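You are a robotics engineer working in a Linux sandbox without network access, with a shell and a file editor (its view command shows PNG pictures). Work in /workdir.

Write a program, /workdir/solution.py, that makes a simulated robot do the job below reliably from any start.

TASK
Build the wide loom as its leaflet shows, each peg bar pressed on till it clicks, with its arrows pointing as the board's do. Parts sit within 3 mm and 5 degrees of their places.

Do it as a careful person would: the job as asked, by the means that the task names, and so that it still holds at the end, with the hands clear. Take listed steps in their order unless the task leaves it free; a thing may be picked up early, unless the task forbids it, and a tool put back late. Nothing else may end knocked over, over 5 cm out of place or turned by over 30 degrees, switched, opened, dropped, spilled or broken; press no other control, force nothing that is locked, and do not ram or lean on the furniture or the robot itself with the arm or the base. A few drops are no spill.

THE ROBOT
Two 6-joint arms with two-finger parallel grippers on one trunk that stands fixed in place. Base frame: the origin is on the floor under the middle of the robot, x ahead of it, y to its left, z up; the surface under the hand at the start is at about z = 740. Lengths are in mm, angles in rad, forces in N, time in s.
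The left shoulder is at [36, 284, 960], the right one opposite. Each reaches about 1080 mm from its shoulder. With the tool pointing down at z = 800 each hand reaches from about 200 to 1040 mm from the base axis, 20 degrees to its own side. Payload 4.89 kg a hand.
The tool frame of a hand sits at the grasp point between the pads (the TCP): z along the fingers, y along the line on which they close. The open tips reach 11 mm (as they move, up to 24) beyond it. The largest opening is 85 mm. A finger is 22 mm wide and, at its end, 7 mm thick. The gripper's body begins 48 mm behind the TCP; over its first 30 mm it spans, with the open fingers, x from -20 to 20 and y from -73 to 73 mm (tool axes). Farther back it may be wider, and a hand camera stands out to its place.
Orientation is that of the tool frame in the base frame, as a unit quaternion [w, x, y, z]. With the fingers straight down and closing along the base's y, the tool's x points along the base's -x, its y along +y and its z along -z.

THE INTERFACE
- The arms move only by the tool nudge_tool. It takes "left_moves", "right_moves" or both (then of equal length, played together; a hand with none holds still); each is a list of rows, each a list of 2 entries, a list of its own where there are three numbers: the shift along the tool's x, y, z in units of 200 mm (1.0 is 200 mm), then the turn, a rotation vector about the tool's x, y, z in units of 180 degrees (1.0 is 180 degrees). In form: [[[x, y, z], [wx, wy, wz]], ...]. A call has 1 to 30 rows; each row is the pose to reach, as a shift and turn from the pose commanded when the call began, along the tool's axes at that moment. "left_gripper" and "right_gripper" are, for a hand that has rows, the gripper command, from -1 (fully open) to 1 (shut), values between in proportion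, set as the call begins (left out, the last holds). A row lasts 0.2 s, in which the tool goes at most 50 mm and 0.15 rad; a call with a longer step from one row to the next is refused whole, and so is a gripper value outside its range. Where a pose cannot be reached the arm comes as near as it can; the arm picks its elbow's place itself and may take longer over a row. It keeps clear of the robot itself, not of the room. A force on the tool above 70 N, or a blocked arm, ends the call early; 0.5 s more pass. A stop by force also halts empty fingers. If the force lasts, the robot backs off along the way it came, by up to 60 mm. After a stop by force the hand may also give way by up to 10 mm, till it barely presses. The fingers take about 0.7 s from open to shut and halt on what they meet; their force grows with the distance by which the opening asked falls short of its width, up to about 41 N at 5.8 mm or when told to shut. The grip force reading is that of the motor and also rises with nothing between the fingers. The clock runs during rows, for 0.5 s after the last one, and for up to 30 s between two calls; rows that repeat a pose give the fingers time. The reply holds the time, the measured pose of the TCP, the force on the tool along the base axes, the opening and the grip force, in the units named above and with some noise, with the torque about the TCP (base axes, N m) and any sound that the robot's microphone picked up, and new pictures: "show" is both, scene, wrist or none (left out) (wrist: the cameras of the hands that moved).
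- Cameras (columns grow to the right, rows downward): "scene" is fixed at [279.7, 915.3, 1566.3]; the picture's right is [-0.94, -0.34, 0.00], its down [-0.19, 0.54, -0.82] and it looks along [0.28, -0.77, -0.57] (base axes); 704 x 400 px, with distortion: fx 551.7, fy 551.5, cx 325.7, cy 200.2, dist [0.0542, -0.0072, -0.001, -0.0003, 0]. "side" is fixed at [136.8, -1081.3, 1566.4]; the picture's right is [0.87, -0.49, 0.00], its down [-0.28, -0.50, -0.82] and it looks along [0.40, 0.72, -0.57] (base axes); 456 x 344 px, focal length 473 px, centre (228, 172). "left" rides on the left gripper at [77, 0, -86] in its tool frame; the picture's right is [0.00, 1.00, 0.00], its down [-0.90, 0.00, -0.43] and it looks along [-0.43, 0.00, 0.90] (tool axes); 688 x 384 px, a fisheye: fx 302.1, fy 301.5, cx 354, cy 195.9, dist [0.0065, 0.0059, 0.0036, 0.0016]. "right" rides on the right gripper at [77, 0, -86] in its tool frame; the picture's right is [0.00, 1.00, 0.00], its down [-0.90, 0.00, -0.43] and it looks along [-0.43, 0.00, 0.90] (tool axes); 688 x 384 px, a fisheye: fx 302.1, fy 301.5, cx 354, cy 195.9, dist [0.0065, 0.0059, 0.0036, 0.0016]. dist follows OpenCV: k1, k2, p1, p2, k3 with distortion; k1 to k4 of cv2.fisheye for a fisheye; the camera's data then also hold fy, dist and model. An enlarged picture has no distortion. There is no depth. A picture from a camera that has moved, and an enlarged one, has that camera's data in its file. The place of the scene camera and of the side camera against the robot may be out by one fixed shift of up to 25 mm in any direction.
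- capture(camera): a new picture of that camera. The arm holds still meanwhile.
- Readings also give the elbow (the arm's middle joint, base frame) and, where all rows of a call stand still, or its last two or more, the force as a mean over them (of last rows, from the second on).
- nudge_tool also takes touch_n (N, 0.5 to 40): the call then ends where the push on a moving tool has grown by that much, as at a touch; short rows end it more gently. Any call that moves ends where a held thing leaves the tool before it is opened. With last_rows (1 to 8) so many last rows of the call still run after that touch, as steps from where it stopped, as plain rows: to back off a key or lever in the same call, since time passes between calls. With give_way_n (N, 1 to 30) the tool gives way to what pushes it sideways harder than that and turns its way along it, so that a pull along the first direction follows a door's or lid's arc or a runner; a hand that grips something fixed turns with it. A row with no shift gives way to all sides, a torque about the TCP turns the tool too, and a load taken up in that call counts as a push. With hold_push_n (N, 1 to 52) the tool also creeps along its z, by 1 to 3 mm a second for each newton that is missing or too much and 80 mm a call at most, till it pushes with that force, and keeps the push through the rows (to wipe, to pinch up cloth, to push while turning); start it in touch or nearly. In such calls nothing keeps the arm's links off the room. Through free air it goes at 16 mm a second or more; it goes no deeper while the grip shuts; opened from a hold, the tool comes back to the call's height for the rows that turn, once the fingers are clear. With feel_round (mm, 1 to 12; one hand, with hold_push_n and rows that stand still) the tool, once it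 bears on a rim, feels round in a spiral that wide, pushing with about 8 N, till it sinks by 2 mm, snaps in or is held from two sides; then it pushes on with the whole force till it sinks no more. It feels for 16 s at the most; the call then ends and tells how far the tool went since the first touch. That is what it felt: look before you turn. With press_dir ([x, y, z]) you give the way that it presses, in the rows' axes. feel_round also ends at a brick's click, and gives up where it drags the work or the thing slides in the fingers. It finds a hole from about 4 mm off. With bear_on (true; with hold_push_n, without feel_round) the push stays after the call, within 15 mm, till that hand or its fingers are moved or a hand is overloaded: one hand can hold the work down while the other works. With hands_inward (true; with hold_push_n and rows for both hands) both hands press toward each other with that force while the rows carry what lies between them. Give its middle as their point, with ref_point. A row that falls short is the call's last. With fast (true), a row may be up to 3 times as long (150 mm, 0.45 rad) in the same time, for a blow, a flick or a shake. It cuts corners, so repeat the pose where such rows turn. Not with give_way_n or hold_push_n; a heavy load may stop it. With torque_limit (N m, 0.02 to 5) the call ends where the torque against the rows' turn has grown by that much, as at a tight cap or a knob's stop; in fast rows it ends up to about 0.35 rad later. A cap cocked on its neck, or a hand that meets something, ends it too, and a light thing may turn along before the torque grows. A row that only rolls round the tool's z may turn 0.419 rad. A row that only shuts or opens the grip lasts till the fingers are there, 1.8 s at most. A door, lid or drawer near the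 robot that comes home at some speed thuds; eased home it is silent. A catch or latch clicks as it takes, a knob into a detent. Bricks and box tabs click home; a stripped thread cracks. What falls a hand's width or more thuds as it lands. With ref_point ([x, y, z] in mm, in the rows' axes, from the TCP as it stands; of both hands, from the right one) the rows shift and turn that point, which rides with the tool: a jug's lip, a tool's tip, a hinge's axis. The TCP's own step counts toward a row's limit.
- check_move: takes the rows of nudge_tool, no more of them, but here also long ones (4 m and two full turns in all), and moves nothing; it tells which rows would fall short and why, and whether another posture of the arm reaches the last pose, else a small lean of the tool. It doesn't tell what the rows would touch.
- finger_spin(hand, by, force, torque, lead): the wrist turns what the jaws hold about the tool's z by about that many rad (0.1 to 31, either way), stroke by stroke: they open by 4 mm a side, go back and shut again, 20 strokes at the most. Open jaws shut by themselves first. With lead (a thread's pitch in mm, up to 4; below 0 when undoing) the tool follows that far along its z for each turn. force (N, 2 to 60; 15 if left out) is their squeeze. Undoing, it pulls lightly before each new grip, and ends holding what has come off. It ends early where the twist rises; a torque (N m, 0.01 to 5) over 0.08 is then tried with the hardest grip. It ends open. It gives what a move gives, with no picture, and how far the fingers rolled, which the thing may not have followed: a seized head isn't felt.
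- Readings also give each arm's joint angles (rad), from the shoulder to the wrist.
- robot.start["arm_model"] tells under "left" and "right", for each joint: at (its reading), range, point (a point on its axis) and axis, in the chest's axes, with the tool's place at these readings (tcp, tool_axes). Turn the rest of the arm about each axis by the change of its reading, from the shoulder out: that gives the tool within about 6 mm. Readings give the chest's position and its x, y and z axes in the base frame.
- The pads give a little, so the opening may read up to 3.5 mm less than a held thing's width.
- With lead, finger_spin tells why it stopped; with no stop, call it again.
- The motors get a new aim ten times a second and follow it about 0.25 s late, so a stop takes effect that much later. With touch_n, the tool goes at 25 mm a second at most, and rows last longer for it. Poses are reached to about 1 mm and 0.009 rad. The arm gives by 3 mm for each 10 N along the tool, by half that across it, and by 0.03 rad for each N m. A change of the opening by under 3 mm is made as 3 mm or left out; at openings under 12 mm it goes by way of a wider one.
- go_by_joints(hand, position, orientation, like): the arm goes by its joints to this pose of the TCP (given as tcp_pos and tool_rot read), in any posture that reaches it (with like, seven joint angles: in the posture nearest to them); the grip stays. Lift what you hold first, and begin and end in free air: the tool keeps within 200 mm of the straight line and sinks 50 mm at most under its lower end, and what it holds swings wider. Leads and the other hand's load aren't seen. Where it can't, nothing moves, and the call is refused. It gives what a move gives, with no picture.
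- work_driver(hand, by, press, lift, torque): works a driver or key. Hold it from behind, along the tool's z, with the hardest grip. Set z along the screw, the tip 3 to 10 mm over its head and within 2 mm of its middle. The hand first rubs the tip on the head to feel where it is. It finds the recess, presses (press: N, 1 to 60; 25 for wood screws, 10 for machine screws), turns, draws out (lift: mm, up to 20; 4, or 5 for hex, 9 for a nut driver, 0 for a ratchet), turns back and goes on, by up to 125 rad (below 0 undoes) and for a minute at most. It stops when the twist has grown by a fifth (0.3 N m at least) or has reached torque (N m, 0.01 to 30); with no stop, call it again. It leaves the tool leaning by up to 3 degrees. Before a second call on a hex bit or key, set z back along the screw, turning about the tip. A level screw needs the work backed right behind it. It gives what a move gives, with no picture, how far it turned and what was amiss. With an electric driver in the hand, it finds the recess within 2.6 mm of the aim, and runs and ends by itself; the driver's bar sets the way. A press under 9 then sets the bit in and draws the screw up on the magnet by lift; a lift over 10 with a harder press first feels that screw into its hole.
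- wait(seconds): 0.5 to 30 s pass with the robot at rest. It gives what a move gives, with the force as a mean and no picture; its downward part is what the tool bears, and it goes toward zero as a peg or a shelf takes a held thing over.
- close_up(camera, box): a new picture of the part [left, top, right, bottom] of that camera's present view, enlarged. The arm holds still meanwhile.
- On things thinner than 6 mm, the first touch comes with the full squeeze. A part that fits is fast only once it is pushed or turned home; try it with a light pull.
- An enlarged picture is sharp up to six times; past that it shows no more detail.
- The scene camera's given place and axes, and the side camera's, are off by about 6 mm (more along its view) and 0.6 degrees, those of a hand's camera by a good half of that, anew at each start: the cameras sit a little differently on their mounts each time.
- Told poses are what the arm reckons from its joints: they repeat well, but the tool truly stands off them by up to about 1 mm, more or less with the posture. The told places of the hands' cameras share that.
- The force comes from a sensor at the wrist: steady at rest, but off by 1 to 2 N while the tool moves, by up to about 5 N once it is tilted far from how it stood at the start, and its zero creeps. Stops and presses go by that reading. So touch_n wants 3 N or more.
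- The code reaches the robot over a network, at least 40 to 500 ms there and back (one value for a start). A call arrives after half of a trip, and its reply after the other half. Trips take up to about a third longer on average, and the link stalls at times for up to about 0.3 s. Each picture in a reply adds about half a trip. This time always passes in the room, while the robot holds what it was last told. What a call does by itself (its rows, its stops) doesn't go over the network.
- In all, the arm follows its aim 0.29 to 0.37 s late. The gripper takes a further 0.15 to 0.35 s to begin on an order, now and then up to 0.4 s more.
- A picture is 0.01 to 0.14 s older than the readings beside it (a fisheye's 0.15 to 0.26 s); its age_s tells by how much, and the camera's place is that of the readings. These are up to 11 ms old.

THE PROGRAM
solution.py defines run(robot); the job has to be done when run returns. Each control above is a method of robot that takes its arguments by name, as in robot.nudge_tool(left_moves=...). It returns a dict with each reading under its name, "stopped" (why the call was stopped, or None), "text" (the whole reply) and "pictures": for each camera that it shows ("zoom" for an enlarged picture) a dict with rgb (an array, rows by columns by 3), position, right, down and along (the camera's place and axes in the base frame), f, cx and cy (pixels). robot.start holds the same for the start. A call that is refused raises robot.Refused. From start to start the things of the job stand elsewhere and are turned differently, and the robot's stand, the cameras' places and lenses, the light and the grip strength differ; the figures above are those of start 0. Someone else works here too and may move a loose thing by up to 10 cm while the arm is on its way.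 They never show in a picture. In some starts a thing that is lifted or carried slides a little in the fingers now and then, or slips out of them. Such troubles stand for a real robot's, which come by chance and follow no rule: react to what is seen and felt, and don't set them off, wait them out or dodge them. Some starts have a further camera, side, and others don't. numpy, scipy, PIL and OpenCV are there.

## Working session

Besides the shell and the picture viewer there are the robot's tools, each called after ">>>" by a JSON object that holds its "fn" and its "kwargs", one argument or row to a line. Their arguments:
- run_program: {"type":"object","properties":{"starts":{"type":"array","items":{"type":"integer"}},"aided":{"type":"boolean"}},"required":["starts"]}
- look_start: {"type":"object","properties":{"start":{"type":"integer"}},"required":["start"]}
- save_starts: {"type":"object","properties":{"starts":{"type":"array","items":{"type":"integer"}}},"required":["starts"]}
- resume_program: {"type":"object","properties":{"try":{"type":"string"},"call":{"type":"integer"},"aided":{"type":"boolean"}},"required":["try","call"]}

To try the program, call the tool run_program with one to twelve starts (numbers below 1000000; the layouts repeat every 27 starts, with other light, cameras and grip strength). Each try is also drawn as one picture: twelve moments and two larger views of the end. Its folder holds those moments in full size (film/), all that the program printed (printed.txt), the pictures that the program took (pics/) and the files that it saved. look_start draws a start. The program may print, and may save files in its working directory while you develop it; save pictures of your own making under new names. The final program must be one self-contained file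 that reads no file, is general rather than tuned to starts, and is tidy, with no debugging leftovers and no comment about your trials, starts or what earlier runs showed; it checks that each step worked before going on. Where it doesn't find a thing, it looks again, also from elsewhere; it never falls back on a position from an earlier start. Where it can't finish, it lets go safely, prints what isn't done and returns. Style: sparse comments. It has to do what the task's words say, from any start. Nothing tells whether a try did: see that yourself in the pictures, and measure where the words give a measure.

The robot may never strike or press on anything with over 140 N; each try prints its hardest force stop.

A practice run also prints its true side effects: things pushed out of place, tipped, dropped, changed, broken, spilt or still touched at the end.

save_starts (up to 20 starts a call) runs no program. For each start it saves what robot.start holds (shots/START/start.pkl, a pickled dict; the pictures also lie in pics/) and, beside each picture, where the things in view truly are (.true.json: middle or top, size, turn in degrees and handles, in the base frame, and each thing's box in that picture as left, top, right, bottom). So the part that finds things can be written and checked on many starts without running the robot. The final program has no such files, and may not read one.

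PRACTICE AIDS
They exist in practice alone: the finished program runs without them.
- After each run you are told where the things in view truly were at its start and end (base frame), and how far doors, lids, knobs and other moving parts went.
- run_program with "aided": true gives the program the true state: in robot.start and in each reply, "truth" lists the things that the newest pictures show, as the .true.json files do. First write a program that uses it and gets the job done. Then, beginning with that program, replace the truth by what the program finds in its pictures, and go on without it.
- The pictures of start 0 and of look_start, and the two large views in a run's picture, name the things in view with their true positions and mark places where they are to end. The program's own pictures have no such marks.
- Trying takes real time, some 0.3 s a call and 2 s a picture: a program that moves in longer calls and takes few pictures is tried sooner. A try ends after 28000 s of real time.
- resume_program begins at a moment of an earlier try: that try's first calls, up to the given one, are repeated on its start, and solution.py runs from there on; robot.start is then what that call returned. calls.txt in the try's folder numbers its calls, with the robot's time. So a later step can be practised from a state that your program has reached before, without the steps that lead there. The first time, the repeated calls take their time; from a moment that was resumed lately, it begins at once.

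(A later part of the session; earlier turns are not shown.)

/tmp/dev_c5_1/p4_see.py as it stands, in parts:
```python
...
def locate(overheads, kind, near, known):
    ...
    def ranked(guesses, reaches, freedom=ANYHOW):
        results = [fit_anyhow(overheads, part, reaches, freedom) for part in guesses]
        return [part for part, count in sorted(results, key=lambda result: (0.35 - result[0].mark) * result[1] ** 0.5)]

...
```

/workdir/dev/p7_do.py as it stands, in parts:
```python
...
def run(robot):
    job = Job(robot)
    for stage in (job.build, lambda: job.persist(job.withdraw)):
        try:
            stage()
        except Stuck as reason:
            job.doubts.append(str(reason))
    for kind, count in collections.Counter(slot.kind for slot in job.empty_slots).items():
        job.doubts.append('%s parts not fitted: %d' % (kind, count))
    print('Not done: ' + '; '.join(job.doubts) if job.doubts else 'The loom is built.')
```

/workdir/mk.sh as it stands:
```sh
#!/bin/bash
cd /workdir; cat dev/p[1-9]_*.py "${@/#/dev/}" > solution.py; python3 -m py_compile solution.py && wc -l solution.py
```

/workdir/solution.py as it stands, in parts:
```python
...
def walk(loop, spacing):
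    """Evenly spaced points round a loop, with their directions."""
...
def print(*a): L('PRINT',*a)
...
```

```bash
cd /workdir && grep -l "heard.*pop" runs/*/log.txt; echo ---; cat runs/0*/log.txt | grep "heard" | sed 's/.*heard//' | sort | uniq -c; echo ---; for d in runs/02[2-5]_*; do grep -A8 "PRINT Trying again: the part left" $d/log.txt 2>/dev/null | grep "LOCATE" | sed "s|^|$d |" | cut -c1-130; done
```

```text
runs/029_start56/log.txt
---
      2  pop
    444  snap
      3  thud
---
runs/023_start14  115.4 #52 LOCATE rail rail@726,68 y86 r-140 m0.60 z4 pitch -6 1.7s
runs/023_start14  415.4 #186 LOCATE rail None 1.7s
runs/023_start15  162.3 #74 LOCATE rail rail@940,-92 y88 r-90 m0.85 z8 pitch -0 1.3s
runs/023_start15  707.7 #301 LOCATE yellow yellow@728,139 y-58 r-10 m0.94 z28 pitch 17 2.6s
runs/023_start15 1185.8 #503 LOCATE teal teal@796,-75 y92 r90 m0.75 z49 pitch -0 2.7s
runs/023_start17  435.1 #198 LOCATE yellow yellow@626,-77 y166 r-0 m0.78 z45 pitch -0 5.7s
runs/023_start17 1653.4 #737 LOCATE pink pink@502,-113 y168 r-171 m0.77 z27 pitch 0 4.5s
runs/023_start18  133.2 #51 LOCATE rail rail@906,-15 y100 r173 m0.89 z1 pitch -0 1.5s
runs/023_start19  693.2 #301 LOCATE teal teal@608,-36 y14 r-92 m0.78 z40 pitch -0 5.0s
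runs/023_start19 1157.0 #489 LOCATE pink pink@677,20 y7 r-0 m0.92 z45 pitch 0 2.8s
runs/023_start20  315.9 #136 LOCATE rail rail@620,116 y175 r90 m0.87 z8 pitch 0 1.6s
runs/023_start20  708.3 #295 LOCATE yellow yellow@570,61 y71 r-110 m0.90 z34 pitch -15 3.2s
runs/023_start20 1192.9 #495 LOCATE teal teal@594,110 y67 r-5 m0.87 z27 pitch -16 4.5s
runs/023_start21  138.7 #54 LOCATE rail None 1.5s
runs/023_start22  310.6 #137 LOCATE yellow yellow@755,-49 y81 r100 m0.87 z41 pitch -4 2.6s
runs/023_start22  756.1 #315 LOCATE teal teal@713,-53 y92 r170 m0.95 z28 pitch -0 4.6s
runs/023_start23  348.5 #149 LOCATE rail None 0.9s
runs/023_start24  624.4 #269 LOCATE teal teal@775,88 y86 r89 m0.89 z24 pitch -19 3.0s
runs/023_start24 1054.2 #447 LOCATE teal teal@730,11 y-82 r0 m0.94 z71 pitch 0 6.4s
runs/023_start24 1500.6 #635 LOCATE pink pink@682,5 y90 r-175 m0.83 z28 pitch -0 4.4s
runs/024_start1  206.4 #92 LOCATE rail rail@686,20 y32 r-82 m0.87 z26 pitch -6 2.3s
runs/024_start1  334.6 #153 LOCATE rail rail@599,54 y71 r2 m0.97 z29 pitch -0 2.5s
runs/024_start1  479.7 #220 LOCATE rail rail@559,135 y-63 r0 m0.92 z28 pitch 16 3.4s
runs/024_start1  597.9 #272 LOCATE yellow yellow@629,119 y-101 r-2 m0.93 z27 pitch 16 6.1s
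runs/024_start1  778.9 #349 LOCATE yellow yellow@600,38 y70 r90 m0.82 z28 pitch -1 5.6s
runs/024_start14  116.2 #53 LOCATE rail rail@680,-55 y-148 r-4 m0.90 z22 pitch 11 2.3s
runs/024_start14  323.5 #151 LOCATE rail rail@571,4 y-179 r1 m0.96 z29 pitch 0 2.5s
runs/024_start14  952.7 #449 LOCATE rail rail@634,-70 y19 r-90 m0.89 z28 pitch -0 2.9s
runs/024_start14 1116.8 #521 LOCATE yellow yellow@558,53 y-89 r22 m0.89 z47 pitch -0 6.6s
runs/024_start14 1335.8 #612 LOCATE yellow yellow@585,-84 y-89 r-21 m0.88 z47 pitch -0 6.9s
runs/024_start18  132.1 #51 LOCATE rail None 2.1s
runs/024_start18  354.0 #132 LOCATE rail None 2.4s
runs/024_start18  574.2 #213 LOCATE rail rail@683,-9 y174 r179 m0.89 z22 pitch -15 3.5s
runs/024_start18 1068.8 #398 LOCATE rail rail@769,-61 y-179 r-119 m0.86 z27 pitch 0 2.3s
runs/024_start18 1255.9 #469 LOCATE yellow yellow@731,44 y97 r-88 m0.87 z37 pitch -16 4.6s
runs/024_start18 1552.6 #582 LOCATE yellow yellow@780,-100 y89 r89 m0.81 z39 pitch -0 12.8s
runs/024_start21  131.2 #51 LOCATE rail rail@642,31 y161 r1 m0.98 z29 pitch 0 2.7s
runs/024_start21  226.2 #91 LOCATE rail None 2.3s
runs/024_start21  424.4 #161 LOCATE rail rail@797,126 y96 r-90 m0.87 z8 pitch -0 2.4s
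runs/024_start21  691.1 #259 LOCATE rail rail@553,-65 y-170 r92 m0.88 z21 pitch -10 2.9s
runs/024_start21  944.5 #352 LOCATE yellow yellow@688,5 y-90 r-25 m0.91 z48 pitch -0 7.5s
runs/024_start21 1203.6 #446 LOCATE yellow yellow@657,-88 y90 r-91 m0.83 z40 pitch -0 10.5s
runs/024_start23  213.9 #85 LOCATE rail rail@653,-149 y67 r90 m0.85 z8 pitch 0 2.2s
runs/024_start23  316.1 #129 LOCATE rail rail@569,7 y33 r-178 m0.98 z18 pitch -12 2.0s
runs/024_start23  555.2 #225 LOCATE rail rail@545,-114 y77 r32 m0.98 z37 pitch 4 3.3s
runs/024_start23  774.1 #314 LOCATE rail rail@573,34 y-53 r-90 m0.81 z8 pitch 0 2.7s
runs/024_start23  957.9 #388 LOCATE yellow yellow@659,-117 y69 r-0 m0.67 z13 pitch -0 6.6s
runs/024_start23 1110.4 #449 LOCATE yellow yellow@497,-16 y-21 r0 m0.84 z45 pitch 0 9.5s
runs/024_start25  108.2 #51 LOCATE rail rail@718,164 y160 r90 m0.90 z28 pitch 0 2.6s
runs/024_start25  218.2 #107 LOCATE rail rail@772,96 y-170 r-3 m0.90 z26 pitch 14 2.4s
runs/024_start25  299.6 #148 LOCATE rail None 2.4s
runs/024_start26  126.6 #51 LOCATE rail rail@652,215 y176 r90 m0.83 z8 pitch 0 2.4s
runs/024_start26  220.2 #93 LOCATE rail rail@625,146 y-113 r1 m0.95 z29 pitch -0 2.6s
runs/024_start26  349.7 #148 LOCATE rail rail@541,80 y70 r-1 m0.90 z28 pitch -0 2.2s
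runs/024_start26  579.9 #235 LOCATE rail rail@461,166 y-113 r-1 m0.88 z29 pitch -0 3.8s
runs/024_start26  712.3 #289 LOCATE yellow yellow@556,68 y-43 r89 m0.90 z40 pitch -1 5.9s
runs/024_start26  909.3 #365 LOCATE yellow yellow@517,158 y-20 r0 m0.85 z46 pitch -0 12.5s
runs/024_start3  127.5 #52 LOCATE rail rail@748,65 y118 r-93 m0.77 z16 pitch 7 3.1s
runs/024_start3  325.7 #133 LOCATE rail rail@772,-135 y93 r90 m0.84 z8 pitch -0 2.3s
runs/024_start3  638.0 #254 LOCATE rail rail@616,-35 y9 r2 m0.95 z36 pitch -6 2.8s
runs/024_start3  780.0 #310 LOCATE yellow yellow@680,80 y-116 r3 m0.91 z32 pitch 3 5.0s
runs/024_start3  940.0 #373 LOCATE yellow yellow@550,-199 y-122 r13 m0.91 z23 pitch -11 3.5s
runs/024_start5  109.9 #51 LOCATE rail rail@733,75 y-1 r1 m0.88 z28 pitch -0 2.6s
runs/024_start5  187.8 #90 LOCATE rail rail@737,-169 y4 r90 m0.86 z8 pitch -0 2.4s
runs/024_start5  207.2 #97 LOCATE rail rail@737,-169 y-176 r-90 m0.79 z8 pitch 0 2.4s
runs/024_start5  290.6 #138 LOCATE rail rail@843,56 y-170 r87 m0.76 z22 pitch 11 2.2s
runs/024_start5  550.4 #257 LOCATE rail rail@711,-46 y-177 r90 m0.92 z28 pitch -0 3.0s
runs/024_start5  589.3 #274 LOCATE rail rail@712,-43 y-11 r-5 m0.94 z29 pitch -0 3.0s
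runs/024_start6  111.9 #51 LOCATE rail rail@762,112 y142 r-2 m0.96 z28 pitch -0 2.7s
runs/024_start6  266.8 #126 LOCATE rail rail@912,108 y84 r-90 m0.82 z8 pitch 0 2.1s
runs/024_start6  400.6 #187 LOCATE rail rail@730,74 y-0 r-2 m0.89 z28 pitch -0 2.6s
runs/024_start6  513.0 #241 LOCATE yellow yellow@776,238 y3 r-90 m0.90 z8 pitch -0 7.4s
runs/024_start6  700.7 #322 LOCATE yellow yellow@687,-18 y62 r-90 m0.82 z40 pitch -0 4.8s
```

```bash
cd /workdir && cp -r dev /tmp/dev_c6_0 && python3 - <<'EOF'
s=open('dev/p7_do.py').read()
old="""        except Stuck as reason:
            job.doubts.append(str(reason))
"""
new="""        except Exception as reason:  # whatever ends the job, the hand still lets go and withdraws
            job.doubts.append(str(reason))
"""
assert old in s
open('dev/p7_do.py','w').write(s.replace(old,new))
EOF
./mk.sh; python3 -m pyflakes solution.py 2>&1 | head; python3 - <<'EOF'
import ast,re,collections
src=open('/workdir/solution.py').read(); t=ast.parse(src)
words=collections.Counter(re.findall(r'[A-Za-z_]\w*',src))
names=set()
for n in ast.walk(t):
    if isinstance(n,(ast.FunctionDef,ast.ClassDef)): names.add(n.name)
    if isinstance(n,ast.Name) and isinstance(n.ctx,ast.Store): names.add(n.id)
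    if isinstance(n,ast.Attribute) and isinstance(n.ctx,ast.Store): names.add(n.attr)
    if isinstance(n,ast.arg): names.add(n.arg)
print('used once:',[n for n in names if words[n]<2])
for f in ast.walk(t):
    if isinstance(f,ast.FunctionDef):
        loads={n.id for n in ast.walk(f) if isinstance(n,ast.Name) and isinstance(n.ctx,ast.Load)}
        st={n.id for n in ast.walk(f) if isinstance(n,ast.Name) and isinstance(n.ctx,ast.Store)}|{a.arg for a in f.args.args}
        u=st-loads-{'_','self'}
        if u: print(f.name,u)
attrs={n.attr for n in ast.walk(t) if isinstance(n,ast.Attribute) and isinstance(n.ctx,ast.Store)}
print('attr never read',attrs-{n.attr for n in ast.walk(t) if isinstance(n,ast.Attribute) and isinstance(n.ctx,ast.Load)})
print('longest',max(map(len,src.splitlines())), 'open(' in src, 'truth' in src)
EOF
grep -n "#" solution.py | cut -c1-170; grep -n "truth" solution.py
```

```text
1695 solution.py
python3.13: No module named pyflakes
used once: []
locate {'count'}
ranked {'count'}
attr never read set()
longest 137 False True
16:SAFE_Z = TABLE_Z + 72  # nothing that lies on the table, the finished loom included, stands this high
25:TIPPED = 103.0  # the roll of a bar that lies on its edge and its pegs' caps
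26:RAIL_ROLLS, BAR_ROLLS = (0, 90, -90, 142, -142), (0, 90, -90, TIPPED, -TIPPED)  # how they can lie on a level top
31:# ---------------------------------------------------------------- poses
93:# ---------------------------------------------------------------- shapes
156:        self.mark = mark  # how well it was seen
219:# ---------------------------------------------------------------- fitting shapes to pictures
358:# A part that is expected in a view; screens are other solids in the way.
424:# ---------------------------------------------------------------- the arms
489:        self.load = None  # the part in the fingers, in the tool frame
621:# ---------------------------------------------------------------- finding things
915:# ---------------------------------------------------------------- room to move
987:# ---------------------------------------------------------------- grasps
989:# The tool's pose in the part's frame; rolls are those at which the part can be put down again from this grasp.
990:# The fingers come down a sidestep farther out along the part's z. A drag slides the part instead of lifting it.
1007:            most = 64 if side == 90 * up else 38  # the hand can't lean far toward its camera
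1058:# ---------------------------------------------------------------- choosing the next step
1061:Goal = collections.namedtuple('Goal', 'cost pose slot')  # where a held part is to go; no slot means on the table
1077:        self.fitted = []  # entries of LEAFLET
1078:        self.mishaps = []  # tool poses at which something went wrong
1207:# ---------------------------------------------------------------- doing the job
1209:SURVEY_VIEWS = ((500, 0), (770, -8))  # x, lean
1210:CALIBRATION_VIEWS = ((0, 230, -40, 0), (-90, 160, -20, 55), (0, 120, 45, 0), (90, 160, -20, -55), (140, 150, -50, 0))  # twist, z, x, y
1213:AIMS = ((0, 0), (0, 0), (0.9, 0), (-0.9, 0), (0, 0.9), (0, -0.9))  # offsets from a part's place, for one attempt each
1222:        self.grasp = self.taken = None  # how the part in the hand is held, and how it lay
1223:        self.aim = None  # the tool pose that is being worked toward
1225:        self.fresh = []  # parts seen since the hand last touched anything
1230:    # moving
1260:    # looking
1409:    # handling
1595:    # the whole job
1691:        except Exception as reason:  # whatever ends the job, the hand still lets go and withdraws
741:    """Whether a part that is taken to stand upright is in truth end for end (a bar) or upside down (a rail)."""
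```

```bash
cd /workdir && sed -i 's/is in truth end for end/is really end for end/; s/return \[part for part, count in sorted(results/return [part for part, _ in sorted(results/' dev/p4_see.py && ./mk.sh && grep -c "truth" solution.py; md5sum solution.py; cp solution.py /tmp/final_c6_a.py
```

```text
1695 solution.py
0
d830c86e31ee71a553fcc8461143c035  solution.py
```

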